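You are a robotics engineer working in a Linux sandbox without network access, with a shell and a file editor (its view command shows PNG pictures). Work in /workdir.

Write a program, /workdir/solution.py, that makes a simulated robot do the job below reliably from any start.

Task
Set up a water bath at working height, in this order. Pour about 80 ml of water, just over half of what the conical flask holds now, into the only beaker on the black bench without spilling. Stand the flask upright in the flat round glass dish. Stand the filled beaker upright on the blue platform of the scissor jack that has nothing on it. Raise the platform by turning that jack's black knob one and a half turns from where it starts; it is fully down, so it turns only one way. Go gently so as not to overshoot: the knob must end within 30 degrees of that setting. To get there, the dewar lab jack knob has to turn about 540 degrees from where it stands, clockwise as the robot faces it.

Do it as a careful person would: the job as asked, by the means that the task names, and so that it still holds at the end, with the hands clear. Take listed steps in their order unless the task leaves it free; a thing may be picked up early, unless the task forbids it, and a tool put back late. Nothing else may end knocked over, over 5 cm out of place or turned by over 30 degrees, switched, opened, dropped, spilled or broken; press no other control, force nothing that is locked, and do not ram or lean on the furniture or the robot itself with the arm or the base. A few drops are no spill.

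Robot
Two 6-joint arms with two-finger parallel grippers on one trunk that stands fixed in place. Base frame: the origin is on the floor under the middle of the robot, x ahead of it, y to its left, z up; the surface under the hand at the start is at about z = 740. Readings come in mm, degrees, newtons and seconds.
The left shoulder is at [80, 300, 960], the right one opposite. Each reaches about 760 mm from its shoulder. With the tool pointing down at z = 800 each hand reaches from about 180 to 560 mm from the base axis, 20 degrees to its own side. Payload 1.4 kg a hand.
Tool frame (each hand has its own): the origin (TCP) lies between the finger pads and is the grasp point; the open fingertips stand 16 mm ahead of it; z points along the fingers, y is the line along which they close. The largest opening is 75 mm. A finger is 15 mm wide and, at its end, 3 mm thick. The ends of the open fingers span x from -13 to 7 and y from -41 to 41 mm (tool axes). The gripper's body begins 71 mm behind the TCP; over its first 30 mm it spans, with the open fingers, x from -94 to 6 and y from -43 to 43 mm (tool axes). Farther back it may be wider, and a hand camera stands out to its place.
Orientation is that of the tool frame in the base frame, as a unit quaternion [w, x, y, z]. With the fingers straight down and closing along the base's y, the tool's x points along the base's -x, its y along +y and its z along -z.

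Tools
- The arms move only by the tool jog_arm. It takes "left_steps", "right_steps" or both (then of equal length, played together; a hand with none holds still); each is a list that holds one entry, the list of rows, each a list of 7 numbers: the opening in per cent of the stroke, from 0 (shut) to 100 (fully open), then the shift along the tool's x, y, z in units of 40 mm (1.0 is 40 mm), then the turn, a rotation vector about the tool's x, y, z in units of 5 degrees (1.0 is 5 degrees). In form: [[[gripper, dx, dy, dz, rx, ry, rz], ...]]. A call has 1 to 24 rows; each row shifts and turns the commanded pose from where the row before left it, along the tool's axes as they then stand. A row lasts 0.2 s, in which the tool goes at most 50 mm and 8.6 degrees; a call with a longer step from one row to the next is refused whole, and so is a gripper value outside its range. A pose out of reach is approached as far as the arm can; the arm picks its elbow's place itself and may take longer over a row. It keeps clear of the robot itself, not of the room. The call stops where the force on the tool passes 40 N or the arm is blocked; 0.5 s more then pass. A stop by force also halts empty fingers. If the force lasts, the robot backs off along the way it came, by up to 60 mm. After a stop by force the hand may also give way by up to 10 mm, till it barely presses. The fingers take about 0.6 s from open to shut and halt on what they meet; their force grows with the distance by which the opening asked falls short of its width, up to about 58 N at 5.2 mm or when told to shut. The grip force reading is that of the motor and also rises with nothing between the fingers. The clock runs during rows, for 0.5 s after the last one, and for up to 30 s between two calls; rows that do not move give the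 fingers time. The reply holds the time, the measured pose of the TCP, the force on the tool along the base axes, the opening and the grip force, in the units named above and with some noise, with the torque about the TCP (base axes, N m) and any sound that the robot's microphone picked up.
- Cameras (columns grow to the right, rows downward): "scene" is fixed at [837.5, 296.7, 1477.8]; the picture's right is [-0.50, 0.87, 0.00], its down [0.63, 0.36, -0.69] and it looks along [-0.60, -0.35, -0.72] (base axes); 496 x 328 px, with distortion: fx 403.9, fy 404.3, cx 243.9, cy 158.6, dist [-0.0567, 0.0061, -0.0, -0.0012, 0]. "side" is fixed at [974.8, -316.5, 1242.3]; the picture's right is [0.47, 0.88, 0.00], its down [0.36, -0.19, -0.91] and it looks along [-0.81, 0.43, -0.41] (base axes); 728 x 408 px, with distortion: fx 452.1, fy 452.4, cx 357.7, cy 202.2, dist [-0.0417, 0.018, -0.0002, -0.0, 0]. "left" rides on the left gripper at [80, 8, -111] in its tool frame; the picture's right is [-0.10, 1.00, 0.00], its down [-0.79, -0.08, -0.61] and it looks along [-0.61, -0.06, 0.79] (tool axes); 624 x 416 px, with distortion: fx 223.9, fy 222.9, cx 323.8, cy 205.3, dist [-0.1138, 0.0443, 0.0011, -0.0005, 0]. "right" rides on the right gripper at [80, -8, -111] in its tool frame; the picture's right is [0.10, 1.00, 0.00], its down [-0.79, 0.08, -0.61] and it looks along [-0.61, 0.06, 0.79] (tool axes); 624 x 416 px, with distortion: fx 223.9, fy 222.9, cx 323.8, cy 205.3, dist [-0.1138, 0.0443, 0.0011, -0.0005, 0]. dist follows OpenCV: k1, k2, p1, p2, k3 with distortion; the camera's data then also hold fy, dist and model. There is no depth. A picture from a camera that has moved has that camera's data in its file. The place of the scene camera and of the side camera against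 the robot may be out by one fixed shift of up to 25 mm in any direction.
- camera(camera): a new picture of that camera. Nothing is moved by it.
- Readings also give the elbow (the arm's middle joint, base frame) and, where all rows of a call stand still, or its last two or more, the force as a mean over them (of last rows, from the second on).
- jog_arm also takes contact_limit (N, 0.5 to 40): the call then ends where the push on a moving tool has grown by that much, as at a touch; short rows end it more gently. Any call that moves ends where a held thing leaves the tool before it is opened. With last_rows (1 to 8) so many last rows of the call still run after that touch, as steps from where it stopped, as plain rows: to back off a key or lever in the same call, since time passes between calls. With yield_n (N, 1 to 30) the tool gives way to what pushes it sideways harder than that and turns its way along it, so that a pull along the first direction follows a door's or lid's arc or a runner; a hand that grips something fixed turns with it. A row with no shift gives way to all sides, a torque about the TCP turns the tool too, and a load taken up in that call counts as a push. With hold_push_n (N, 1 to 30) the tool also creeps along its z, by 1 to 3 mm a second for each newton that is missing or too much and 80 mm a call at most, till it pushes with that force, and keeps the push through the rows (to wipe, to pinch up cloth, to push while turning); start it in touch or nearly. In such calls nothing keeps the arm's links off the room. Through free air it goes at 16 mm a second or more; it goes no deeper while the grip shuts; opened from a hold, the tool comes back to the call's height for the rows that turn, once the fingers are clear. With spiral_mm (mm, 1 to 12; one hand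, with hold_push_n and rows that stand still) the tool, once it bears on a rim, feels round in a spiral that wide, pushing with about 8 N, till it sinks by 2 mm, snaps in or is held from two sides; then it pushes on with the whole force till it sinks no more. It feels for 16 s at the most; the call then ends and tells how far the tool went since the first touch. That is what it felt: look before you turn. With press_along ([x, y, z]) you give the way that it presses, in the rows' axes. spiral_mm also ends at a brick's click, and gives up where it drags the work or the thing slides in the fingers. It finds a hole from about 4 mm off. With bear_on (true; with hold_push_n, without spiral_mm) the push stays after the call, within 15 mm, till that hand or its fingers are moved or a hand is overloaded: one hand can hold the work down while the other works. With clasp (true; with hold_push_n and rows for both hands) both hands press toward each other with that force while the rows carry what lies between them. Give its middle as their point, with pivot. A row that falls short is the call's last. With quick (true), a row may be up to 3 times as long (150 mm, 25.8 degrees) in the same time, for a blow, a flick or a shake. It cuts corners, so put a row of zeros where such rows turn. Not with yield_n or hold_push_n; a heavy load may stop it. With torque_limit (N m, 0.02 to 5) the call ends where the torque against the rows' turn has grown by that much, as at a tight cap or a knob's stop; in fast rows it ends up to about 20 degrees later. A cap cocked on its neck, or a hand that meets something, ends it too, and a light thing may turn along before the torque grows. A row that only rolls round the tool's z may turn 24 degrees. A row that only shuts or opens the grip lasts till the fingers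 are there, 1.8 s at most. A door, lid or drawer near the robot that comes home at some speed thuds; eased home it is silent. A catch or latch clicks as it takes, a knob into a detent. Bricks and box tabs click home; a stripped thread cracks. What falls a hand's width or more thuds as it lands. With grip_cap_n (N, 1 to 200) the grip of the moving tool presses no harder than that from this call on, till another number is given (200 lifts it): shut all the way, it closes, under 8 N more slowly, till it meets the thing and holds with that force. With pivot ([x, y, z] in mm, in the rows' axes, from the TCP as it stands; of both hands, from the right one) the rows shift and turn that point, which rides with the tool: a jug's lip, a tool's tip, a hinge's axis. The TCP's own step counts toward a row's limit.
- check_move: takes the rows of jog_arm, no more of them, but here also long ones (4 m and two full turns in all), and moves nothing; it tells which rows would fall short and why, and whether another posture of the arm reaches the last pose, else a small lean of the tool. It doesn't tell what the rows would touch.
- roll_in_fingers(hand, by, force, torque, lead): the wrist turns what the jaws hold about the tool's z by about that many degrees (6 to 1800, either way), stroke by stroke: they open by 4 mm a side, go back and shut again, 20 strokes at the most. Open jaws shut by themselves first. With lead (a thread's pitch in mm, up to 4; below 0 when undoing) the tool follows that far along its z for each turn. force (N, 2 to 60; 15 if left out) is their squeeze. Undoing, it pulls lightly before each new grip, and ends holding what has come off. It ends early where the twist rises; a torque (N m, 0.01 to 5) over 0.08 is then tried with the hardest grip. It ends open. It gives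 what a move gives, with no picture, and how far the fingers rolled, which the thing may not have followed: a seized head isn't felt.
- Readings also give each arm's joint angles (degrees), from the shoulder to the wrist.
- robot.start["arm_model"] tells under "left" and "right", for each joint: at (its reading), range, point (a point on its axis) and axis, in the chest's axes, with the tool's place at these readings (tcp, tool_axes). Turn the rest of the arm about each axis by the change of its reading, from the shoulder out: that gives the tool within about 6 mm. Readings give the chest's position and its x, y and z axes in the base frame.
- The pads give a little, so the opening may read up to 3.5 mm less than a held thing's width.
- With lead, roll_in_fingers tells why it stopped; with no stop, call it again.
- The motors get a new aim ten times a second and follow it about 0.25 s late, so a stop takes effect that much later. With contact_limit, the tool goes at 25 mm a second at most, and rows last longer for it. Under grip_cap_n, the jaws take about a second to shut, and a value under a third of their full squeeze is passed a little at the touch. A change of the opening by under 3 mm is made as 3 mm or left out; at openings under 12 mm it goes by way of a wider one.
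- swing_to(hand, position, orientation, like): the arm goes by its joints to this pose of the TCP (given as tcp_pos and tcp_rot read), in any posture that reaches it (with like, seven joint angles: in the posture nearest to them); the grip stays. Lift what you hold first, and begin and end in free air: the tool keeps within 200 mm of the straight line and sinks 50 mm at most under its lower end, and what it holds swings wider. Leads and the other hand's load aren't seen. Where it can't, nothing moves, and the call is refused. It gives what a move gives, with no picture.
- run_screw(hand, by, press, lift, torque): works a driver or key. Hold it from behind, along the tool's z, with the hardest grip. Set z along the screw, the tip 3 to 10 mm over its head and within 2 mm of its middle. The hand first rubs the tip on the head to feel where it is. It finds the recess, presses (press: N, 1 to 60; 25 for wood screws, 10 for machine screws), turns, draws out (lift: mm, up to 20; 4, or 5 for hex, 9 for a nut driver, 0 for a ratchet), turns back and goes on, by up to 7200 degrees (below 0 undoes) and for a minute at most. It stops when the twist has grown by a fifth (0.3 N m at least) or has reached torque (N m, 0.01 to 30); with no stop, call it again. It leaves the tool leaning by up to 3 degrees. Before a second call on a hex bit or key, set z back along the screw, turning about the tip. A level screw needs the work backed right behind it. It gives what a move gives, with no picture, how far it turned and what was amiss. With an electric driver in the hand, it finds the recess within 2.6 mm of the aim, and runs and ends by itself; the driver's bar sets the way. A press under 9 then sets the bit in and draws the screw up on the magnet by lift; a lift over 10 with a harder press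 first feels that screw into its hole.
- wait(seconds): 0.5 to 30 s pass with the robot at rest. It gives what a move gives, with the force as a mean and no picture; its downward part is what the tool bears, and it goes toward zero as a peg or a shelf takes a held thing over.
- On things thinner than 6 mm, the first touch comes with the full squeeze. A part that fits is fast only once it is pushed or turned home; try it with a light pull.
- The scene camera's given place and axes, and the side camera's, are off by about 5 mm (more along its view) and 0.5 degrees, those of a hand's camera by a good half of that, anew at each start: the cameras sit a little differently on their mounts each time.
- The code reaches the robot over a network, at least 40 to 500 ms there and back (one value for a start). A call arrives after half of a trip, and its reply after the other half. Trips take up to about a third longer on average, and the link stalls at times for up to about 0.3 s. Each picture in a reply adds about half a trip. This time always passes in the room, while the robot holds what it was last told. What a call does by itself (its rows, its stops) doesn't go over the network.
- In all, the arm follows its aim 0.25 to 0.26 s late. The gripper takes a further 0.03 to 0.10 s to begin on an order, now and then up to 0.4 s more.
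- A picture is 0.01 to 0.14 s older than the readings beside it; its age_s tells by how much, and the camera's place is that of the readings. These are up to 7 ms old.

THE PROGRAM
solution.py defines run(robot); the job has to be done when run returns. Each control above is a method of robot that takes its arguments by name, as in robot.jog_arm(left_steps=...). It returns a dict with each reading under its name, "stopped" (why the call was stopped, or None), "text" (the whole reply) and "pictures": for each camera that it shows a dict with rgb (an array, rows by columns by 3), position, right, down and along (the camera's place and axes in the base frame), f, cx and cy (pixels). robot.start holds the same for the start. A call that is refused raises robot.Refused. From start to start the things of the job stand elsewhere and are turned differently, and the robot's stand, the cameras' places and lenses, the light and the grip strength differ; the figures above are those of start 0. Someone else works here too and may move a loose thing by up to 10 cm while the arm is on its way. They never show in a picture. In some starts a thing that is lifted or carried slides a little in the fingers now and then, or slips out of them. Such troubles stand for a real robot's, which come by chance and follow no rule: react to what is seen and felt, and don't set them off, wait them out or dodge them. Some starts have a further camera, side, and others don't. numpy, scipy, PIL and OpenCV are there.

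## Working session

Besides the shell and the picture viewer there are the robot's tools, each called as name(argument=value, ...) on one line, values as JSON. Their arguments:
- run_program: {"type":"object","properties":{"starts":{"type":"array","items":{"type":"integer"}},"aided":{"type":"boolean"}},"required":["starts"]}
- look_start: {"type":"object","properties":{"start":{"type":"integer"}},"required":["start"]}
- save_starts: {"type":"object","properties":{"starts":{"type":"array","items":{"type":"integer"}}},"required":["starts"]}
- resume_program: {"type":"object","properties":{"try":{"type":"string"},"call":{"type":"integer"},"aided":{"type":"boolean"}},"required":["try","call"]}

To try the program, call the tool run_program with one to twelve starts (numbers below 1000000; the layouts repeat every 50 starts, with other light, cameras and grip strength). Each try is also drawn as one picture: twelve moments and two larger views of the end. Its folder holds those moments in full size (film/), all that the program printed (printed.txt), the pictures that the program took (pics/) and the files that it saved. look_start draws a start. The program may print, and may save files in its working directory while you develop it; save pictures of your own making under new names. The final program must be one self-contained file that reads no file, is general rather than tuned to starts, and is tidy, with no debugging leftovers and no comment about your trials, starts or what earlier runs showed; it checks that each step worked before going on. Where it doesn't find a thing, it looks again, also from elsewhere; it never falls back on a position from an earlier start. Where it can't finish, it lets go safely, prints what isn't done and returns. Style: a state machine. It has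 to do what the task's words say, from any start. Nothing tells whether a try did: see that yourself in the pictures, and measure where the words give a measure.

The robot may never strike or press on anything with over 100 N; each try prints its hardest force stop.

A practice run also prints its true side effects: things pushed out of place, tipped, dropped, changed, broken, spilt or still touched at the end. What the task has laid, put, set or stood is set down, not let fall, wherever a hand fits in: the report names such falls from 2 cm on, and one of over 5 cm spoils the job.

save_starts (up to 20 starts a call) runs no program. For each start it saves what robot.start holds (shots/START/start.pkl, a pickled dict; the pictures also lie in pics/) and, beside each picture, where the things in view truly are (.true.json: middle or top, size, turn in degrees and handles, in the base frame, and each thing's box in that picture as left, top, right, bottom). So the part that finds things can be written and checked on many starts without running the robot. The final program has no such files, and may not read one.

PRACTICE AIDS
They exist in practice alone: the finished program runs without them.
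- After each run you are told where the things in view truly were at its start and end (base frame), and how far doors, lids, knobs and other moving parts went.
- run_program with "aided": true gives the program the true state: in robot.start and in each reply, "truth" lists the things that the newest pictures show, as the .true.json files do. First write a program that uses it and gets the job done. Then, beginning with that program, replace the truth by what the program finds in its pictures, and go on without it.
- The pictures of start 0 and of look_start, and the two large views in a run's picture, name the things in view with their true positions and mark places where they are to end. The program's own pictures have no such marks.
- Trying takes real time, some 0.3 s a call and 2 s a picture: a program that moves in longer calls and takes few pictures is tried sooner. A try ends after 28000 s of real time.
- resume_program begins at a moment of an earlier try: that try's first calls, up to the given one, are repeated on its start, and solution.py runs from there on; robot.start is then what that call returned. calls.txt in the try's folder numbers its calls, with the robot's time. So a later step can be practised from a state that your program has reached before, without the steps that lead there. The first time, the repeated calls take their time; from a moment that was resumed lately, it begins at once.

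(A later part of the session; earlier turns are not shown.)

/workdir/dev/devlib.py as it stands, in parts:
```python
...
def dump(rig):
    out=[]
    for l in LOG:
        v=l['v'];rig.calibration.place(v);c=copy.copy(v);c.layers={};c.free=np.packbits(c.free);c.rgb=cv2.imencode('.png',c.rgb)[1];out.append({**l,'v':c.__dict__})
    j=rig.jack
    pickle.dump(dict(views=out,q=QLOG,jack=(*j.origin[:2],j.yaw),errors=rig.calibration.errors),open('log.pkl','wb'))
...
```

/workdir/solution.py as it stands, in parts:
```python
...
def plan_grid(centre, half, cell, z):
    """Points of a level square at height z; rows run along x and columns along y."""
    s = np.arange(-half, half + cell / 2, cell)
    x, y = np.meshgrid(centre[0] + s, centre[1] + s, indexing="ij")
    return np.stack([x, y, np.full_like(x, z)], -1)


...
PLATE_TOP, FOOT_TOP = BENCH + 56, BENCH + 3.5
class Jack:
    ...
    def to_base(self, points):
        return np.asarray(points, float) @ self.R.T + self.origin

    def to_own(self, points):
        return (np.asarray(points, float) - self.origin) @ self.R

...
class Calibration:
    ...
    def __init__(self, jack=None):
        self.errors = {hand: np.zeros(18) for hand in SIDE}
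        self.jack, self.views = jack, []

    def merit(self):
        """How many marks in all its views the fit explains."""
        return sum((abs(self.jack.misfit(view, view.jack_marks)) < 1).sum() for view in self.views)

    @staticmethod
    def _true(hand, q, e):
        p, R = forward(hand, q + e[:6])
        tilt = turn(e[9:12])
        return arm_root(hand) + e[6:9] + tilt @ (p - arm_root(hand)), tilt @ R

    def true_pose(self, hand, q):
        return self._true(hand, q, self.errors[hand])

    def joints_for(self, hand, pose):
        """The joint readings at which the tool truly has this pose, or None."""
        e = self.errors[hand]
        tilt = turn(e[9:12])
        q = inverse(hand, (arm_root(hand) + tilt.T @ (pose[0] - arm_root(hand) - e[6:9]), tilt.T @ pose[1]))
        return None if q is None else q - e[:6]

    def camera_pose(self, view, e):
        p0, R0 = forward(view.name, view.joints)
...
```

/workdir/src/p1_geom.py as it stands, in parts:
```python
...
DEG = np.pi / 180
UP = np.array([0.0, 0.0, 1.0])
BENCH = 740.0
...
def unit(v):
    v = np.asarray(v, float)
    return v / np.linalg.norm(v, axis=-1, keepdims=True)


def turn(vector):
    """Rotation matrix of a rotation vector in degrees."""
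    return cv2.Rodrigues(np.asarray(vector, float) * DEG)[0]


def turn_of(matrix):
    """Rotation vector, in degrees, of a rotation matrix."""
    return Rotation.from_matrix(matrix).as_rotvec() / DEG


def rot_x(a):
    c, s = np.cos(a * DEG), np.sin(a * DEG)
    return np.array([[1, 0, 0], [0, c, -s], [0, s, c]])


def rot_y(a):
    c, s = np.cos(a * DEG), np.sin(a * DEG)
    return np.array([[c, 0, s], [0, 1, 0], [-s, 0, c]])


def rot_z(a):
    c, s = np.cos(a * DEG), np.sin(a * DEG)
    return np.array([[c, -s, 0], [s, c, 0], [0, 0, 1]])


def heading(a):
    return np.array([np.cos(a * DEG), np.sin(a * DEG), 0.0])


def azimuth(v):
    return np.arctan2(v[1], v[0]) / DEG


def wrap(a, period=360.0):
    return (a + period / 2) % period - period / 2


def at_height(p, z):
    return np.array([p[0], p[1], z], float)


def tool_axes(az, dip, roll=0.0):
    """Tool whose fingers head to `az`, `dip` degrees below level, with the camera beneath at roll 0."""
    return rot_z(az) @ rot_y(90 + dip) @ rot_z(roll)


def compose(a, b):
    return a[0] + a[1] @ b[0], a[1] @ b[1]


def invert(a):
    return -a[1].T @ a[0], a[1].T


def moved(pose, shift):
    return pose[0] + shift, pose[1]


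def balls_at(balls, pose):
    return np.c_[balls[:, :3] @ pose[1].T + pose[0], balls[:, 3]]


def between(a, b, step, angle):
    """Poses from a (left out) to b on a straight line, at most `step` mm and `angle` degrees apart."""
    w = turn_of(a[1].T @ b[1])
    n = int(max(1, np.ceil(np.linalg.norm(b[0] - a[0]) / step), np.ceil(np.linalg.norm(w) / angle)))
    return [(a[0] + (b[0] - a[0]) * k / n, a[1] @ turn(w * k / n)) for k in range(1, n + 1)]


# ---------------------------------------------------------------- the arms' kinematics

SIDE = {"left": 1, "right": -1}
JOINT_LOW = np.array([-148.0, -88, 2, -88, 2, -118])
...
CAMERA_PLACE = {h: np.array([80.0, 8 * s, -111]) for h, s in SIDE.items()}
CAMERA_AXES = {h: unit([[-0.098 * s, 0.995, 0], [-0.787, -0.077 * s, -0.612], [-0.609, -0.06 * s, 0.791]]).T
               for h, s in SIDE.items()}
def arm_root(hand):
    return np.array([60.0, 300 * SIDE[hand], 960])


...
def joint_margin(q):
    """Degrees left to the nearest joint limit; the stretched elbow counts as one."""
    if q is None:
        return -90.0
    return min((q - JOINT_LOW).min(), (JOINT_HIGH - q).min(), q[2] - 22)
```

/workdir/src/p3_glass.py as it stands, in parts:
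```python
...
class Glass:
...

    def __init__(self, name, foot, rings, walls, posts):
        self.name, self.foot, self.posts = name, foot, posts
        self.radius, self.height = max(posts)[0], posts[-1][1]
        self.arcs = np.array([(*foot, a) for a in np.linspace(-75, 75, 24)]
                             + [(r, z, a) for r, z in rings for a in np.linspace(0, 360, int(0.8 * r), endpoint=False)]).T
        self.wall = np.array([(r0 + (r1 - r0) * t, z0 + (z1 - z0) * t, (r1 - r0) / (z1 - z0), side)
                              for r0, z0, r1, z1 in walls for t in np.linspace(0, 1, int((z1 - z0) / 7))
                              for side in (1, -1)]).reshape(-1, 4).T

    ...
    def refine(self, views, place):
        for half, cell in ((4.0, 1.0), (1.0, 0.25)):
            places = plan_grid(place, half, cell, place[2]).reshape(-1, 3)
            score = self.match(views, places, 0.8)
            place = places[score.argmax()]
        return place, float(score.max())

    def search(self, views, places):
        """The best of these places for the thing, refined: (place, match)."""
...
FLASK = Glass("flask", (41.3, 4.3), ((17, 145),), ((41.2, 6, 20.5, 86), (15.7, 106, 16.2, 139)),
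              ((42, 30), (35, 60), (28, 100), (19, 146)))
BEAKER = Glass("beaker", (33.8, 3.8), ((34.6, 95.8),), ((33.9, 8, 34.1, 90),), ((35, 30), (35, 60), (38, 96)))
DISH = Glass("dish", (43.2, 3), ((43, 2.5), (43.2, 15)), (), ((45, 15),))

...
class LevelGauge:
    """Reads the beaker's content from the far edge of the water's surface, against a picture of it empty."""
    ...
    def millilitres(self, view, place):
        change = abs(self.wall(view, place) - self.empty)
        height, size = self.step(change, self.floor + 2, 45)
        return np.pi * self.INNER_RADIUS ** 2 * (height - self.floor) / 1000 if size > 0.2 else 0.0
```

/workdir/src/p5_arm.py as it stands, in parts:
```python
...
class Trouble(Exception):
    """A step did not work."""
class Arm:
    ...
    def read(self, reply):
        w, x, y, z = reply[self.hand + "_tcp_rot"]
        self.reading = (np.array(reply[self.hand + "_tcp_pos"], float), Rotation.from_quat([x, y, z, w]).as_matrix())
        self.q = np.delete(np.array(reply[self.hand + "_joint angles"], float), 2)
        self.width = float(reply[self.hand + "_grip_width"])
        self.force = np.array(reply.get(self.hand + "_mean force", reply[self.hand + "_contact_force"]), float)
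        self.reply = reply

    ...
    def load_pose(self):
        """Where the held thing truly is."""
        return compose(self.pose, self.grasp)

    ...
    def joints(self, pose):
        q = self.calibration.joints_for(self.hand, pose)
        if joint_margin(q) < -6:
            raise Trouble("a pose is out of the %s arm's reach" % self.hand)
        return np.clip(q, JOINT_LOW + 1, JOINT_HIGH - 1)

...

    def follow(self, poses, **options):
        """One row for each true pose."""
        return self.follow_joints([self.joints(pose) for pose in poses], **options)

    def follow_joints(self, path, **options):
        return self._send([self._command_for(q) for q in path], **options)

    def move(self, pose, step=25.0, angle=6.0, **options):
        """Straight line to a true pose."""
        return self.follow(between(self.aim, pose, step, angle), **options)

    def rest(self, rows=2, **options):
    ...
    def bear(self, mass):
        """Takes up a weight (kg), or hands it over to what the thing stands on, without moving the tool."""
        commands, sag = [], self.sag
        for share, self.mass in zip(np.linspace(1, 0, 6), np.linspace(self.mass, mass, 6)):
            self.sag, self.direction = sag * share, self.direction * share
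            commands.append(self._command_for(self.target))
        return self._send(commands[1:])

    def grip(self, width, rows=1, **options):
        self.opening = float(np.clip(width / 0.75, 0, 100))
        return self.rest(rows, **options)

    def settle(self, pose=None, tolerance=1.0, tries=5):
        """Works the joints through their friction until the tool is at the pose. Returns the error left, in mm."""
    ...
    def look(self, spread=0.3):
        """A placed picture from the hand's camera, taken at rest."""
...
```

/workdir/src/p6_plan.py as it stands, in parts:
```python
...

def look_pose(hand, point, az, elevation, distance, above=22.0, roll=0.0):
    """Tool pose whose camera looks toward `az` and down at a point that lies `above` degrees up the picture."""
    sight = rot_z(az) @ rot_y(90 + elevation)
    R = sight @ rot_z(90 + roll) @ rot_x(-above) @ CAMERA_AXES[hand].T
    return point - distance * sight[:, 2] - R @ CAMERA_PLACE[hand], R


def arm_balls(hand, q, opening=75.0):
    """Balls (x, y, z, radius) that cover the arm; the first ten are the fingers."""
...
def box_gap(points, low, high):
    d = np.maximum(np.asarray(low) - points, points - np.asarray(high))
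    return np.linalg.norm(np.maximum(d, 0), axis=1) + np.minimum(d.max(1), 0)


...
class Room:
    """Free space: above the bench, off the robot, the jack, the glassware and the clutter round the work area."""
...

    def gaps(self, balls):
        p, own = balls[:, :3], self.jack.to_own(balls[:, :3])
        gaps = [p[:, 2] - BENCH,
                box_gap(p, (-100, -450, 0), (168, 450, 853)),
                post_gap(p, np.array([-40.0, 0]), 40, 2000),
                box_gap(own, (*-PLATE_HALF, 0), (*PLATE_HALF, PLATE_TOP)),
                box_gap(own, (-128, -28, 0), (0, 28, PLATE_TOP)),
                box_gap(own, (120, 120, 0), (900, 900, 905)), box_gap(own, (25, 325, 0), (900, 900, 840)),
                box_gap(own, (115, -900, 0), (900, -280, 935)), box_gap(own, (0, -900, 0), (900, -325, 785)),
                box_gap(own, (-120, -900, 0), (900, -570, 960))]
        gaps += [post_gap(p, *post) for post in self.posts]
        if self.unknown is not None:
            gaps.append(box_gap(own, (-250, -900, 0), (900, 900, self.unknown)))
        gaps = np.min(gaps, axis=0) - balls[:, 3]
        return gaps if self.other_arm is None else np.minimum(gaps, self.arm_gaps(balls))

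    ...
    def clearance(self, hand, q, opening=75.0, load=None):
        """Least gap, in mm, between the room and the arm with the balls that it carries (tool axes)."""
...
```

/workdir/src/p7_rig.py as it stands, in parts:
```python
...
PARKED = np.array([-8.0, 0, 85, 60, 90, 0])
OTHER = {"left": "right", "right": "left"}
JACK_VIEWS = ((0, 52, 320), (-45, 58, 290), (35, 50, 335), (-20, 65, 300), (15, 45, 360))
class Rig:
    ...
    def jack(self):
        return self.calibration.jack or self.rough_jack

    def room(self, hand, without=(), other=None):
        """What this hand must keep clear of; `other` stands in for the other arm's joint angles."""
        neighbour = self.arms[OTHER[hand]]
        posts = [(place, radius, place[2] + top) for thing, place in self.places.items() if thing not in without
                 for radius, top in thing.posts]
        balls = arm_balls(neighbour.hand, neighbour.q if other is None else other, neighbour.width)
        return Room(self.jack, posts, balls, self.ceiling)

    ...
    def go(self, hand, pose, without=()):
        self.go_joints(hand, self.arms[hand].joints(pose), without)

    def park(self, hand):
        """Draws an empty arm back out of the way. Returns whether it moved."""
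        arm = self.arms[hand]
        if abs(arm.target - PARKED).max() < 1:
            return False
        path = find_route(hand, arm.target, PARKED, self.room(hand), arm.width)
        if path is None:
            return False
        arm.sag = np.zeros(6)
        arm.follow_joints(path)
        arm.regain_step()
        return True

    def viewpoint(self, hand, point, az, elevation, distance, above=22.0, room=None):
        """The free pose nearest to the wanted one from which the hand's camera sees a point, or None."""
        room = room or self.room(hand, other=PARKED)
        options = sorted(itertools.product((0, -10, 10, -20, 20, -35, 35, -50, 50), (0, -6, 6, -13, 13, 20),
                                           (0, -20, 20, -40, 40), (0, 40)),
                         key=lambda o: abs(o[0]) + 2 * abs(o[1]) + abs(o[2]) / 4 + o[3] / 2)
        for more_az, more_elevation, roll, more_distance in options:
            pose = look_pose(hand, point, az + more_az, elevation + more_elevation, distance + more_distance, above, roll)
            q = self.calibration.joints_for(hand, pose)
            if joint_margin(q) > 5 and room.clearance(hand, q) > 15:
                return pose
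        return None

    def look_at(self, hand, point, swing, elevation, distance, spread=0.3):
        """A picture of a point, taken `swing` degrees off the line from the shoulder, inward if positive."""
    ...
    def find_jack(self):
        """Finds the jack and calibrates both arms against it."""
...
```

```bash
cd /workdir; python3 - <<'E'
s=open('/workdir/src/p7_rig.py').read()
s=s.replace('''        balls = arm_balls(neighbour.hand, neighbour.q if other is None else other, neighbour.width)
''','''        if other is None or neighbour.thing is not None:
            other = neighbour.q
        balls = arm_balls(neighbour.hand, other, neighbour.width)
        if neighbour.thing is not None:
            balls = np.vstack([balls, balls_at(neighbour.thing.balls(), neighbour.load_pose)])
''')
s=s.replace('''        if abs(arm.target - PARKED).max() < 1:
            return False
''','''        if arm.thing is not None or abs(arm.target - PARKED).max() < 1:
            return False
''')
s=s.replace('''            if joint_margin(q) > 5 and room.clearance(hand, q) > 15:
                return pose
''','''            eye = pose[0] + pose[1] @ CAMERA_PLACE[hand]
            if joint_margin(q) > 5 and room.clearance(hand, q) > 15 and not room.robot_hides(eye, point):
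                return pose
''')
s+='''
    def free_places(self, thing, centre, half, cell):
        """Places on the bench round `centre` where the thing could be standing."""
        places = plan_grid(centre, half, cell, BENCH).reshape(-1, 3)
        room = Room(self.jack, [(place, other.radius, BENCH + 50) for other, place in self.places.items()
                                if other is not thing and place[2] < BENCH + 10])
        gap = room.gaps(np.c_[places + 6 * UP, np.zeros(len(places))], bench=False)
        own = self.jack.to_own(places)
        return places[(gap > thing.radius - 12) & (own[:, 0] > BENCH_EDGE) & (own[:, 0] < 190) & (abs(own[:, 1]) < 520)]

    def spot(self, thing, view, half=125.0):
        """Where one picture shows the thing near its last known place, or None."""
        place, match = thing.search([view], self.free_places(thing, self.places[thing], half, 3.0))
        return place if match > thing.threshold else None

    def survey(self, things):
        """Searches the whole work area for these things, from more and more viewpoints."""
        for thing in things:
            self.places.pop(thing, None)
        self.ceiling, views = 890.0, {hand: [] for hand in SIDE}
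        for ways in SURVEY_VIEWS:
            for hand in SIDE:
                for ahead, aside, *way in ways:
                    views[hand].append(self.look_at(hand, self.jack.to_base([ahead, aside * SIDE[hand], BENCH]), *way))
                self.park(hand)
            for thing in (thing for thing in things if thing not in self.places):
                place, match = max((thing.search(list(filter(None, views[hand])), self.free_places(
                    thing, self.jack.to_base([-30, 250 * side, 0]), 300, 4.0)) for hand, side in SIDE.items()),
                    key=lambda found: found[1])
                if match > thing.threshold:
                    self.places[thing] = place
            if all(thing in self.places for thing in things):
                self.ceiling = None
                return
        raise Trouble("not found: the " + ", the ".join(thing.name for thing in things if thing not in self.places))

    def locate(self, thing, hand):
        """Looks at a thing from close by until two looks in a row agree on where it stands."""
        last = self.places.get(thing)
        for attempt, swing in enumerate((0, -30, 25, 0, -30, 25)):
            if attempt == 3 or thing not in self.places:
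                self.survey([thing])
            view = self.look_at(hand, self.places[thing] + 0.3 * thing.height * UP, swing, 52, 260)
            place = view and self.spot(thing, view)
            if place is not None:
                self.places[thing] = place
                if last is not None and np.linalg.norm(place - last) < 7:
                    return place
                last = place
        raise Trouble("the %s could not be located" % thing.name)

    def margin(self, hand, poses, room, opening=75.0, load=None, enough=-90.0):
        """The least of joint margin (degrees) and clearance (mm) over these poses; stops early below `enough`."""
        least = np.inf
        for pose in poses:
            q = self.calibration.joints_for(hand, pose)
            least = min(least, joint_margin(q))
            if least > enough:
                least = min(least, room.clearance(hand, q, opening, load))
            if least <= enough:
                break
        return least

    def best(self, hand, options, poses_of, room, opening=75.0, load=None, plenty=25.0):
        """The first of the options with plenty of margin, else the one with the most: (option, margin)."""
        best = (None, -20.0)
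        for option in options:
            margin = self.margin(hand, poses_of(option), room, opening, load, best[1])
            if margin > best[1]:
                best = (option, margin)
            if margin >= plenty:
                break
        return best

    def carry(self, hand, goal):
        """Takes the held thing to a tool pose in free air: up as far as needed, round the shoulder, and down."""
        arm, root = self.arms[hand], arm_root(hand)
        start = arm.aim

        def route(height, inward):
            ends = [(at_height(p, max(p[2], height)), R) for p, R in (start, goal)]
            bearings, radii = zip(*((azimuth(p - root), np.hypot(*(p - root)[:2])) for p, _ in ends))
            turning = [rot_z(-bearing) @ R for bearing, (_, R) in zip(bearings, ends)]
            swing, twist = wrap(bearings[1] - bearings[0]), turn_of(turning[1] @ turning[0].T)
            across = [(at_height(root + (np.interp(t, (0, 1), radii) - inward * np.sin(np.pi * t)) * heading(bearings[0] + swing * t),
                                 np.interp(t, (0, 1), (ends[0][0][2], ends[1][0][2]))),
                       rot_z(bearings[0] + swing * t) @ turn(twist * t) @ turning[0]) for t in np.linspace(0, 1, 13)]
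            return [start, *across, goal]

        def poses_of(option):
            stations = route(*option)
            return [pose for a, b in zip(stations, stations[1:]) for pose in between(a, b, 25, 8)]

        lowest = max(start[0][2], goal[0][2])
        options = [(lowest + up, inward) for up in (0, 30, 60, 100, 140) for inward in (0, 50, -50, 100, -100)]
        for attempt in range(2):
            room = self.room(hand)
            wanted = min(15.0, self.margin(hand, (start, goal), room, arm.width, arm.load_balls) - 1)
            option, margin = self.best(hand, options, poses_of, room, arm.width, arm.load_balls, wanted)
            if margin >= min(wanted, 6) and margin > -5:
                return arm.lead(smooth(route(*option), 14, 3))
            self.park(OTHER[hand])
        raise Trouble("there is no free way for the %s" % arm.thing.name)
'''
s=s.replace('''OTHER = {''','''SURVEY_VIEWS = (((-70, 230, -30, 58, 330), (-70, 230, 25, 55, 330)),
                ((-130, 330, 0, 62, 280), (20, 220, 0, 55, 280), (-170, 120, 0, 60, 280)))
OTHER = {''')
open('/workdir/src/p7_rig.py','w').write(s)

s=open('/workdir/src/p6_plan.py').read()
s=s.replace('''    def gaps(self, balls):
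        p, own = balls[:, :3], self.jack.to_own(balls[:, :3])
        gaps = [p[:, 2] - BENCH,
                box_gap(p, (-100, -450, 0), (168, 450, 853)),
''','''    @staticmethod
    def robot_hides(eye, point):
        line = np.linspace(0, 1, 15)[:, None]
        return (box_gap(eye + (point - eye) * line, *SHOULDER_PLATE) < 42 * line[:, 0]).any()

    def gaps(self, balls, bench=True):
        p, own = balls[:, :3], self.jack.to_own(balls[:, :3])
        gaps = [p[:, 2] - BENCH * bench,
                box_gap(p, *SHOULDER_PLATE),
''')
s=s.replace('''def look_pose(''','''SHOULDER_PLATE = ((-100, -450, 795), (168, 450, 853))
BENCH_EDGE = -238.0


def look_pose(''')
open('/workdir/src/p6_plan.py','w').write(s)

s=open('/workdir/src/p1_geom.py').read()
s=s.replace('''

# ---------------------------------------------------------------- the arms' kin''','''

def smooth(stations, step, angle):
    """Poses along a chain of straight lines, evenly paced but easing in and out."""
    lengths = [max(np.linalg.norm(b[0] - a[0]) / step, np.linalg.norm(turn_of(a[1].T @ b[1])) / angle, 1e-6)
               for a, b in zip(stations, stations[1:])]
    gone = np.r_[0, np.cumsum(lengths)]
    n = int(np.ceil(gone[-1])) + 3
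    pace = np.cumsum(np.minimum(np.minimum(np.arange(1, n + 1), np.arange(n, 0, -1)), 4))
    poses = []
    for t in np.interp(pace / pace[-1] * gone[-1], gone, np.arange(len(gone))):
        i = min(int(t), len(lengths) - 1)
        (p, R), (p1, R1) = stations[i:i + 2]
        poses.append((p + (p1 - p) * (t - i), R @ turn(turn_of(R.T @ R1) * (t - i))))
    return poses


# ---------------------------------------------------------------- the arms' kin''')
open('/workdir/src/p1_geom.py','w').write(s)

s=open('/workdir/src/p5_arm.py').read()
s=s.replace('''    def follow(self, poses, **options):
        """One row for each true pose."""
        return self.follow_joints([self.joints(pose) for pose in poses], **options)
''','''    def lead(self, poses):
        """One row for each true pose."""
        stop = self.follow_joints([self.joints(pose) for pose in poses])
        if stop:
            raise Trouble("the %s arm was stopped: %s" % (self.hand, stop))
''')
s=s.replace('''    def move(self, pose, step=25.0, angle=6.0, **options):
        """Straight line to a true pose."""
        return self.follow(between(self.aim, pose, step, angle), **options)
''','''    def move(self, pose, step=20.0, angle=5.0):
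        """Straight line to a true pose."""
        self.lead(smooth([self.aim, pose], step, angle))
''')
open('/workdir/src/p5_arm.py','w').write(s)

s=open('/workdir/src/p3_glass.py').read()
s=s.replace('''walls, posts):
        self.name, self.foot, self.posts = name, foot, posts
''','''walls, posts, threshold):
        self.name, self.posts, self.threshold = name, posts, threshold
''').replace('(19, 146)))','(19, 146)), 0.8)').replace('(38, 96)))','(38, 96)), 0.62)').replace('((45, 15),))','((45, 15),), 0.56)')
open('/workdir/src/p3_glass.py','w').write(s)
E
cat > src/p8_job.py <<'E'


# ---------------------------------------------------------------- the job

WANTED_ML, WANTED_TURN = 80.0, 540.0
GRIPS = {FLASK: (120.0, 40.0, 35.0), BEAKER: (50.0, 35.0, 69.0)}  # height, dip of the fingers, width
GLASS_KG = {FLASK: 0.11, BEAKER: 0.09}
DISH_FLOOR = 1.5
AZIMUTHS = sorted(range(-110, 111, 10), key=abs)


def standing(place, az):
    return np.asarray(place, float), rot_z(az)


def nominal_grasp(thing):
    """The thing's pose in the tool's axes; its own x is where the fingers head."""
    height, dip, _ = GRIPS[thing]
    return invert((height * UP, tool_axes(0, dip)))


def backed_off(pose, distance):
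    return moved(pose, -distance * pose[1][:, 2])


def pouring(beaker, way, tilt):
    """The flask's pose, tipped toward the azimuth way[0] and spun by way[1], with its lip over the beaker."""
    az, spin = way
    tip = turn(tilt * heading(az + 90))
    above_rim = np.interp(tilt, (0, 30, 45, 60, 75), (165, 130, 78, 44, 26))
    lip = beaker + (BEAKER.height + above_rim) * UP - 9 * heading(az)
    return lip - tip @ (145 * UP + 16 * heading(az)), tip @ rot_z(az + spin)


def leaning(edge, az, tilt):
    """The flask's pose, leaning toward `az` on the lowest point of its foot."""
    R = rot_z(az) @ rot_y(tilt)
    return edge - 41.5 * R[:, 0], R


def into_dish(dish, az):
    """The flask's way into a dish that is barely wider: one edge first, which then draws the dish into line."""
    return [leaning(dish + ahead * heading(az) + height * UP, az, tilt) for ahead, height, tilt in (
        (25, 32, 26), (25, 7, 26), (48, 6.5, 26), (51, 5, 16), (54, 4, 8), (56, 3, 0))]


def at_knob(jack, angle, side, height, radius=28.0):
    """Tool pose with the fingers on the knob's two faces, `angle` degrees from straight above toward the jack's left."""
    outward = jack.R @ rot_x(-angle)[:, 2]
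    closing = side * jack.R[:, 0]
    return jack.to_base([KNOB_X, 0, height]) + radius * outward, np.c_[np.cross(outward, closing), closing, -outward]


class Job(Rig):
    """A state machine: each state does one step, checks it, and returns the state that follows."""

    ATTEMPTS = 8

    def __init__(self, robot):
        super().__init__(robot)
        self.pourer, self.helper = "right", "left"
        self.in_flask, self.in_beaker, self.gauge = 145.0, 0.0, None
        self.turned = 0.0
        self.open_steps = ["pour", "flask", "beaker", "knob"]

    def run(self):
        state, troubles = self.prepare, 0
        while state is not None:
            try:
                state = state()
            except (Trouble, self.robot.Refused) as trouble:
                print("Trouble:", trouble)
                troubles += 1
                state = self.recover if troubles < self.ATTEMPTS else None
        self.withdraw()

    # ---- states

    def prepare(self):
        self.find_jack()
        self.survey([FLASK, BEAKER, DISH])
        self.pourer = "left" if self.jack.to_own(self.places[FLASK])[1] > 0 else "right"
        self.helper = OTHER[self.pourer]
        return self.next_step

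    def next_step(self):
        if not self.open_steps:
            return None
        return {"pour": self.arrange, "flask": self.stand_flask, "beaker": self.stand_beaker,
                "knob": self.turn_knob}[self.open_steps[0]]

    def recover(self):
        raise SystemExit

    def withdraw(self):
        for hand in SIDE:
            self.park(hand)

    def arrange(self):
        """Sees that the beaker stands where the flask can be tipped over it."""
        place = self.locate(BEAKER, self.helper)
        if self.plan_pour(place)[1] >= 9:
            return self.pour
        spots = [self.jack.to_base([x, y * SIDE[self.helper], BENCH]) for x in (-185, -165, -145) for y in (110, 140, 170, 200)]
        room = self.room(self.helper, [BEAKER], PARKED)
        spots = [spot for spot in spots if room.gaps(balls_at(BEAKER.balls(), standing(spot, 0)), False).min() > 20]
        merits = [min(self.plan_pour(spot)[1], self.plan_grip(self.helper, BEAKER, spot)[1], 22)
                  - np.linalg.norm(spot - place) / 100 for spot in spots]
        if not spots or max(merits) < 0:
            raise Trouble("there is no place to pour")
        self.take(self.helper, BEAKER)
        self.stand(self.helper, spots[int(np.argmax(merits))])
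        return self.arrange

    def pour(self):
        arm, watcher = self.arms[self.pourer], self.arms[self.helper]
        if arm.thing is None:
            self.take(self.pourer, FLASK)
        beaker = self.places[BEAKER]
        way, margin = self.plan_pour(beaker, arm.grasp)
        if margin < 3:
            return self.arrange
        self.go(self.helper, self.plan_watch(beaker, way))

        def tool(tilt):
            return compose(pouring(beaker, way, tilt), invert(arm.grasp))

        self.carry(self.pourer, tool(0))
        self.check_grip(self.pourer)
        seen = self.spot(BEAKER, watcher.look())
        if seen is None or np.linalg.norm(seen - beaker) > 8:
            return self.arrange
        self.places[BEAKER] = beaker = seen
        tilt = 70.0
        arm.lead(smooth([tool(t) for t in np.linspace(0, tilt, 15)], 12, 2.5))
        arm.settle(tolerance=3, tries=2)
        view = watcher.look()
        self.gauge = self.gauge or LevelGauge(view, BEAKER.refine([view], beaker)[0])
        while self.in_beaker < WANTED_ML - 3.5 and tilt < 100:
            tilt += 2.0 if self.in_beaker == 0 else np.clip((WANTED_ML - self.in_beaker) / 16, 0.4, 2.0)
            arm.move(tool(tilt), 2, 0.5)
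            self.robot.wait(seconds=2.5 if self.in_beaker < 50 else 4)
            self.read_level(beaker)
            arm.mass = self.mass_of(FLASK)
        arm.lead(smooth([tool(t) for t in np.linspace(tilt, 0, 19)], 12, 2.5))
        self.read_level(beaker)
        self.open_steps.remove("pour")
        return self.next_step

    def stand_flask(self):
        hand, arm = self.pourer, self.arms[self.pourer]
        self.park(self.helper)
        if arm.thing is None:
            self.take(hand, FLASK)
        dish = self.places[DISH]
        bearing = azimuth(dish - arm_root(hand))

        def poses_of(az):
            poses = [compose(pose, invert(arm.grasp)) for pose in into_dish(dish, az)]
            return poses + [backed_off(poses[-1], 50)]

        az, margin = self.best(hand, [bearing + a for a in AZIMUTHS], poses_of, self.room(hand, [DISH], PARKED))
        if margin < 0:
            raise Trouble("the dish is out of reach")
        for _ in range(3):
            self.carry(hand, self.plan_dish_view(dish, az))
            seen = self.spot(DISH, self.check_grip(hand))
            if seen is None:
                raise Trouble("the dish was not seen")
            self.places[DISH], known, dish = seen, dish, seen
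            if np.linalg.norm(seen - known) < 7:
                break
            return self.stand_flask
        poses = poses_of(az)[:-1]
        self.carry(hand, poses[0])
        arm.settle()
        arm.move(poses[1], 5)
        arm.lead(smooth(poses[1:], 2.5, 1.5))
        self.let_go(hand)
        self.open_steps.remove("flask")
        self.park(hand)
        return self.next_step

    def stand_beaker(self):
        hand = self.helper
        self.locate(BEAKER, hand)
        self.take(hand, BEAKER)
        toward = unit(at_height(arm_root(hand) - self.jack.origin, 0))
        for offset in (0, 15, 30):
            place = at_height(self.jack.origin + offset * toward, PLATE_TOP)
            if self.plan_grip(hand, BEAKER, place)[1] > 15:
                break
        self.stand(hand, place)
        self.open_steps.remove("beaker")
        return self.next_step

    def turn_knob(self):
        for hand in SIDE:
            self.park(hand)
        hand, side, first, last = self.plan_strokes()
        arm = self.arms[hand]
        watch = self.viewpoint(OTHER[hand], self.knob_centre(), self.jack.yaw, 30, 230, 30, self.sweep_room(hand, side, first, last))
        arm.grip(34)
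        self.go(hand, backed_off(at_knob(self.jack, first, side, KNOB_Z), 45))
        if watch is not None:
            self.go(OTHER[hand], watch)
        while self.turned < WANTED_TURN - 5:
            if watch is not None:
                self.arms[OTHER[hand]].look()
            left = WANTED_TURN - self.turned
            stroke = left / np.ceil(left / (first - last))
            middle = (first + last) / 2
            self.turned += self.stroke(hand, side, middle + stroke / 2, middle - stroke / 2)
        if watch is not None:
            self.arms[OTHER[hand]].look()
        arm.move(backed_off(arm.aim, 25))
        self.open_steps.remove("knob")
        return self.next_step

    # ---- handling the glassware

    def mass_of(self, thing):
        return GLASS_KG[thing] + (self.in_flask - self.in_beaker if thing is FLASK else self.in_beaker) / 1000

    def plan_grip(self, hand, thing, place, grasp=None):
        """From which azimuth the hand can take the thing at a place, or leave it there: (azimuth, margin)."""
        bearing = azimuth(place - arm_root(hand))

        def poses_of(az):
            pose = compose(standing(place, az), invert(grasp or nominal_grasp(thing)))
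            return pose, backed_off(pose, 75), moved(pose, 30 * UP)

        return self.best(hand, [bearing + a for a in AZIMUTHS], poses_of, self.room(hand, [thing], PARKED), plenty=20)

    def take(self, hand, thing):
        """Closes in on a thing, looking as it goes, grips it and lifts it clear."""
        arm, grasp = self.arms[hand], nominal_grasp(thing)
        arm.grip(75)
        for _ in range(5):
            known = self.places[thing]
            az, margin = self.plan_grip(hand, thing, known)
            if margin < 2:
                raise Trouble("the %s cannot be gripped where it stands" % thing.name)
            self.go(hand, backed_off(compose(standing(known, az), invert(grasp)), 75))
            place = self.spot(thing, arm.look())
            if place is None:
                self.locate(thing, hand)
                continue
            self.places[thing] = place
            if np.linalg.norm(place - known) > 7:
                continue
            pose = compose(standing(place, az), invert(grasp))
            arm.move(backed_off(pose, 45), 10)
            arm.settle(tolerance=1.5, tries=3)
            view = arm.look()
            nearer, match = thing.refine([view], place)
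            if match > 0.7 * thing.threshold and np.linalg.norm(nearer - place) < 4:
                break
            arm.move(backed_off(pose, 75), 10)
        else:
            raise Trouble("the %s does not stay in place" % thing.name)
        self.places[thing] = place = (place + nearer) / 2
        arm.move(compose(standing(place, az), invert(grasp)), 7)
        arm.settle(tolerance=2, tries=2)
        arm.grip(0, rows=2)
        if abs(arm.width - GRIPS[thing][2]) > 5:
            raise Trouble("the fingers missed the %s" % thing.name)
        held = compose(invert(arm.pose), standing(place, az))
        arm.thing, arm.grasp = thing, (held[0] * [1, 0, 1], rot_y(turn_of(held[1] @ grasp[1].T)[1]) @ grasp[1])
        del self.places[thing]
        arm.look()
        arm.target = arm.joints(arm.pose)
        arm.bear(self.mass_of(thing))
        arm.move(moved(compose(standing(place, az), invert(arm.grasp)), 28 * UP), 8)
        self.check_grip(hand)

    def check_grip(self, hand):
        """Makes sure that the thing is still held, and notes how it lies in the fingers. Returns the picture."""
        arm = self.arms[hand]
        view = arm.look()
        if arm.width < GRIPS[arm.thing][2] - 7:
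            raise Trouble("the %s has slipped out" % arm.thing.name)
        return view

    def stand(self, hand, place):
        """Sets the held thing down upright at a place."""
        arm = self.arms[hand]
        az, margin = self.plan_grip(hand, arm.thing, place, arm.grasp)
        if margin < 2:
            raise Trouble("the %s cannot be set down there" % arm.thing.name)
        self.carry(hand, compose(standing(place + 25 * UP, az), invert(arm.grasp)))
        self.check_grip(hand)
        arm.move(compose(standing(place + 10 * UP, az), invert(arm.grasp)), 6)
        arm.settle(tolerance=2.5, tries=2)
        arm.move(compose(standing(place + UP, az), invert(arm.grasp)), 3)
        self.let_go(hand)

    def let_go(self, hand):
        """Hands the weight over to the support, opens the fingers and draws them away."""
        arm = self.arms[hand]
        arm.bear(0.0)
        self.places[arm.thing] = at_height(arm.load_pose[0], PLATE_TOP if arm.load_pose[0][2] > BENCH + 35 else BENCH)
        arm.thing = None
        arm.grip(75, rows=2)
        arm.move(backed_off(arm.aim, 75), 8)

    def plan_pour(self, beaker, grasp=None):
        """The way of tipping the flask over a beaker that leaves the most room: (way, margin)."""
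        hand, grasp = self.pourer, grasp or nominal_grasp(FLASK)
        room = self.room(hand, [FLASK, BEAKER], PARKED)
        room.posts.append((beaker, 27, BENCH + 85))
        bearing, side = azimuth(beaker - arm_root(hand)), -SIDE[hand]
        ways = [(bearing + side * a, side * (spin - 90)) for a in range(130, 29, -10) for spin in (20, 35, 5, 50)]
        return self.best(hand, ways, lambda way: (compose(pouring(beaker, way, t), invert(grasp)) for t in (
            96, 0, 60, 80, 45, 70, 25)), room, 35, balls_at(FLASK.balls(), grasp), plenty=22)

    def plan_watch(self, beaker, way):
        """A pose from which the helper's camera sees the water rise, clear of the pouring arm."""
        arm, hand = self.arms[self.pourer], self.helper
        room = self.room(hand)
        poses = [pouring(beaker, way, t) for t in (0, 25, 45, 60, 80, 96)]
        swept = np.vstack([np.vstack([arm_balls(arm.hand, arm.joints(compose(pose, invert(arm.grasp))), 35),
                                      balls_at(FLASK.balls(), pose)]) for pose in poses])
        room.other_arm = np.vstack([room.other_arm, swept])
        sight = Room(self.jack, other_arm=swept[len(swept) * 2 // 3:])
        point, best = beaker + 25 * UP, (None, -np.inf)
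        for swing, elevation, distance, roll in itertools.product(range(-90, 91, 15), (28, 36), (240, 280, 320), (0, -40, 40)):
            az = azimuth(beaker - arm_root(hand)) + swing
            pose = look_pose(hand, point, az, elevation, distance, 25, roll)
            behind = np.array([[*(beaker + d * heading(az + a) + 2 * UP), 0] for d in (60, 105) for a in (-15, 15)])
            merit = min(sight.gaps(behind, False).min(), 0) / 2 - distance / 20 - abs(roll) / 20 - elevation / 4
            if merit > best[1] and self.margin(hand, [pose], room, enough=8) > 8:
                eye = pose[0] + pose[1] @ CAMERA_PLACE[hand]
                line = np.array([[*(point + (eye - point) * t), 15] for t in np.linspace(0.2, 0.9, 8)])
                if sight.gaps(line, False).min() > 0:
                    best = (pose, merit)
        if best[0] is None:
            raise Trouble("the beaker cannot be watched")
        return best[0]

    def read_level(self, beaker):
        readings = []
        for _ in range(1 if self.in_beaker < 45 else 3):
            view = self.arms[self.helper].look()
            readings.append(self.gauge.millilitres(view, BEAKER.refine([view], beaker)[0]))
        self.in_beaker = float(np.median(readings))

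    def plan_dish_view(self, dish, az):
        """A tool pose near the dish from which the camera sees it past the held flask."""
        hand, arm = self.pourer, self.arms[self.pourer]
        rim = dish + np.array([50 * heading(a) for a in range(0, 360, 30)])

        def poses_of(option):
            swing, ahead, aside, height = option
            pose = compose(leaning(dish + rot_z(az + swing) @ [ahead, aside, height], az + swing, 26), invert(arm.grasp))
            eye = pose[0] + pose[1] @ CAMERA_PLACE[hand]
            seen = (rim - eye) @ pose[1] @ CAMERA_AXES[hand]
            seen = seen[:, :2] / seen[:, 2:]
            clear = (seen[:, 1] > -0.9).all() and (seen[:, 1] < -0.1).all() and (abs(seen[:, 0]) < 1.2).all()
            return [pose] if clear and not Room.robot_hides(eye, dish) else [moved(pose, 1e4 * UP)]

        options = [(swing, ahead, aside, height) for height in (35, 65, 100) for swing in (0, -20, 20, -45, 45)
                   for ahead in (30, 0, -30, -60) for aside in (-115, 115)]
        option, margin = self.best(hand, options, poses_of, self.room(hand, other=PARKED), arm.width, arm.load_balls, 15)
        if margin < 3:
            raise Trouble("the dish cannot be seen with the flask in hand")
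        return poses_of(option)[0]

    # ---- turning the knob

    def knob_centre(self):
        return self.jack.to_base([KNOB_X, 0, KNOB_Z + KNOB_RISE * self.turned])

    def plan_strokes(self):
        """The hand, the way round it is held, and the first and last angle of its longest free stroke."""
        best = (None, 1, 0, 0)
        for hand, side in itertools.product(SIDE, (1, -1)):
            room, free = self.room(hand, other=PARKED), []
            for angle in range(-50, 56, 5):
                pose = at_knob(self.jack, angle, side, KNOB_Z)
                q, clear = (self.calibration.joints_for(hand, p) for p in (pose, backed_off(pose, 45)))
                if min(joint_margin(q), joint_margin(clear)) > 5 and room.gaps(arm_balls(hand, q, 20)[FAR_FROM_TIPS]).min() > 8:
                    free.append(angle)
                    if free[-1] - free[0] > best[2] - best[3]:
                        best = (hand, side, free[-1], free[0])
                else:
                    free = []
        if best[2] - best[3] < 20:
            raise Trouble("the knob is out of reach")
        return best

    def sweep_room(self, hand, side, first, last):
        room = self.room(OTHER[hand])
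        room.other_arm = np.vstack([arm_balls(hand, self.arms[hand].joints(at_knob(self.jack, a, side, KNOB_Z, r)), 34)
                                    for a in np.linspace(first, last, 6) for r in (28, 70)])
        return room

    def stroke(self, hand, side, first, last):
        """Pinches the knob's faces, swings the hand round its axis and lets go. Returns the degrees turned."""
        arm = self.arms[hand]

        def pose(angle, radius=28.0, turned=0.0):
            return at_knob(self.jack, angle, side, KNOB_Z + KNOB_RISE * (self.turned + turned), radius)

        def angle_now():
            outward = -arm.pose[1][:, 2] @ self.jack.R
            return np.arctan2(outward[1], outward[2]) / DEG

        arm.lead(smooth([arm.aim] + [pose(a, 55) for a in np.linspace(angle_now(), first, 6)], 15, 6))
        arm.move(pose(first), 7)
        arm.settle(tolerance=2.5, tries=2)
        arm.grip(0, rows=2)
        if not 10 < arm.width < 24:
            raise Trouble("the fingers missed the knob")
        before = angle_now()
        arm.lead(smooth([pose(a, turned=first - a) for a in np.linspace(first, last, 13)], 10, 4))
        turned = before - angle_now()
        arm.grip(34, rows=2)
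        arm.move(pose(last, 55, turned), 9)
        return turned


def run(robot):
    Job(robot).run()
E
cat > src/p4_knob.py <<'E'


# ---------------------------------------------------------------- the knob

KNOB_X, KNOB_Z, KNOB_RISE = -125.5, BENCH + 28, 7.5 / 540
FAR_FROM_TIPS = np.r_[3:5, 8:28]
E
python3 - <<'E'
exec(open('/workdir/dev/load.py').read())
print(len(arm_balls('left',PARKED)))
E
cat > build.sh <<'E'
#!/bin/bash
# build.sh [experiment]   (no arg = final; 'log' = full job with logging)
cd /workdir
if [ -n "$1" ]; then cat src/p[1-8]*.py dev/devlib.py dev/$1.py > solution.py; else cat src/p*.py > solution.py; fi
python3 -m py_compile solution.py
E
cat > dev/log.py <<'E'
import traceback,functools
DEPTH=[]
def traced(cls,name,show=True,keep=False):
    f=getattr(cls,name)
    @functools.wraps(f)
    def g(self,*a,**k):
        old=TAG[0];TAG[0]=(old+'/' if old else '')+name
        try:
            r=f(self,*a,**k)
            if show: print('  '*TAG[0].count('/'),QLOG[-1]['t'] if QLOG else 0,name,[getattr(x,'name',x) for x in a if not isinstance(x,(tuple,Room))],'->',getattr(r,'__name__',r if not isinstance(r,View) else 'view'),note(self,name))
            return r
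        except Exception as e:
            print('  '*TAG[0].count('/'),QLOG[-1]['t'] if QLOG else 0,name,'!!',repr(e));raise
        finally: TAG[0]=old
    setattr(cls,name,g)
def note(job,name):
    if not isinstance(job,Job): return ''
    if name=='read_level':
        a=job.arms[job.pourer];return 'ml %.1f tilt %.1f'%(job.in_beaker,np.arccos(a.load_pose[1][2,2])/DEG)
    if name=='stroke': return 'sum %.1f truth %s'%(job.turned,[t['now'] for t in QLOG[-1]['truth'] or [] if t['name']=='dewar lab jack knob'])
    if name in('survey',): return {k.name:v.round(1).tolist() for k,v in job.places.items()}
    return ''
for n in 'prepare survey locate spot arrange pour stand_flask stand_beaker turn_knob take stand let_go read_level stroke plan_strokes check_grip carry recover'.split(): traced(Job,n)
for n in 'find_jack plan_pour plan_watch'.split(): traced(Job,n,False)
def run(robot):
    job=Job(robot)
    try: job.run()
    except SystemExit: print('gave up')
    finally: dump(job)
E
./build.sh log
```

```text
28
```

```bash
cd /workdir; wc -l src/*.py dev/*.py; cat build.sh
```

```text
   165 src/p1_geom.py
   291 src/p2_cal.py
   123 src/p3_glass.py
     6 src/p4_knob.py
   154 src/p5_arm.py
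   117 src/p6_plan.py
   239 src/p7_rig.py
   424 src/p8_job.py
    25 dev/cam.py
    36 dev/devlib.py
    52 dev/devlib_old.py
    22 dev/e1.py
    15 dev/e2.py
    33 dev/e3.py
    18 dev/e4.py
    16 dev/e5.py
    47 dev/jk.py
    73 dev/kin.py
    43 dev/load.py
    29 dev/log.py
    13 dev/t1.py
    10 dev/t10.py
    20 dev/t11.py
     9 dev/t12.py
    38 dev/t13.py
    14 dev/t14.py
    19 dev/t15.py
     7 dev/t16.py
    19 dev/t17.py
    28 dev/t18.py
     7 dev/t19.py
     8 dev/t2.py
    12 dev/t3.py
    39 dev/t4.py
    23 dev/t5.py
    31 dev/t6.py
    18 dev/t7.py
    25 dev/t8.py
     6 dev/t9.py
  2274 total
#!/bin/bash
# build.sh [experiment]   (no arg = final; 'log' = full job with logging)
cd /workdir
if [ -n "$1" ]; then cat src/p[1-8]*.py dev/devlib.py dev/$1.py > solution.py; else cat src/p*.py > solution.py; fi
python3 -m py_compile solution.py
```

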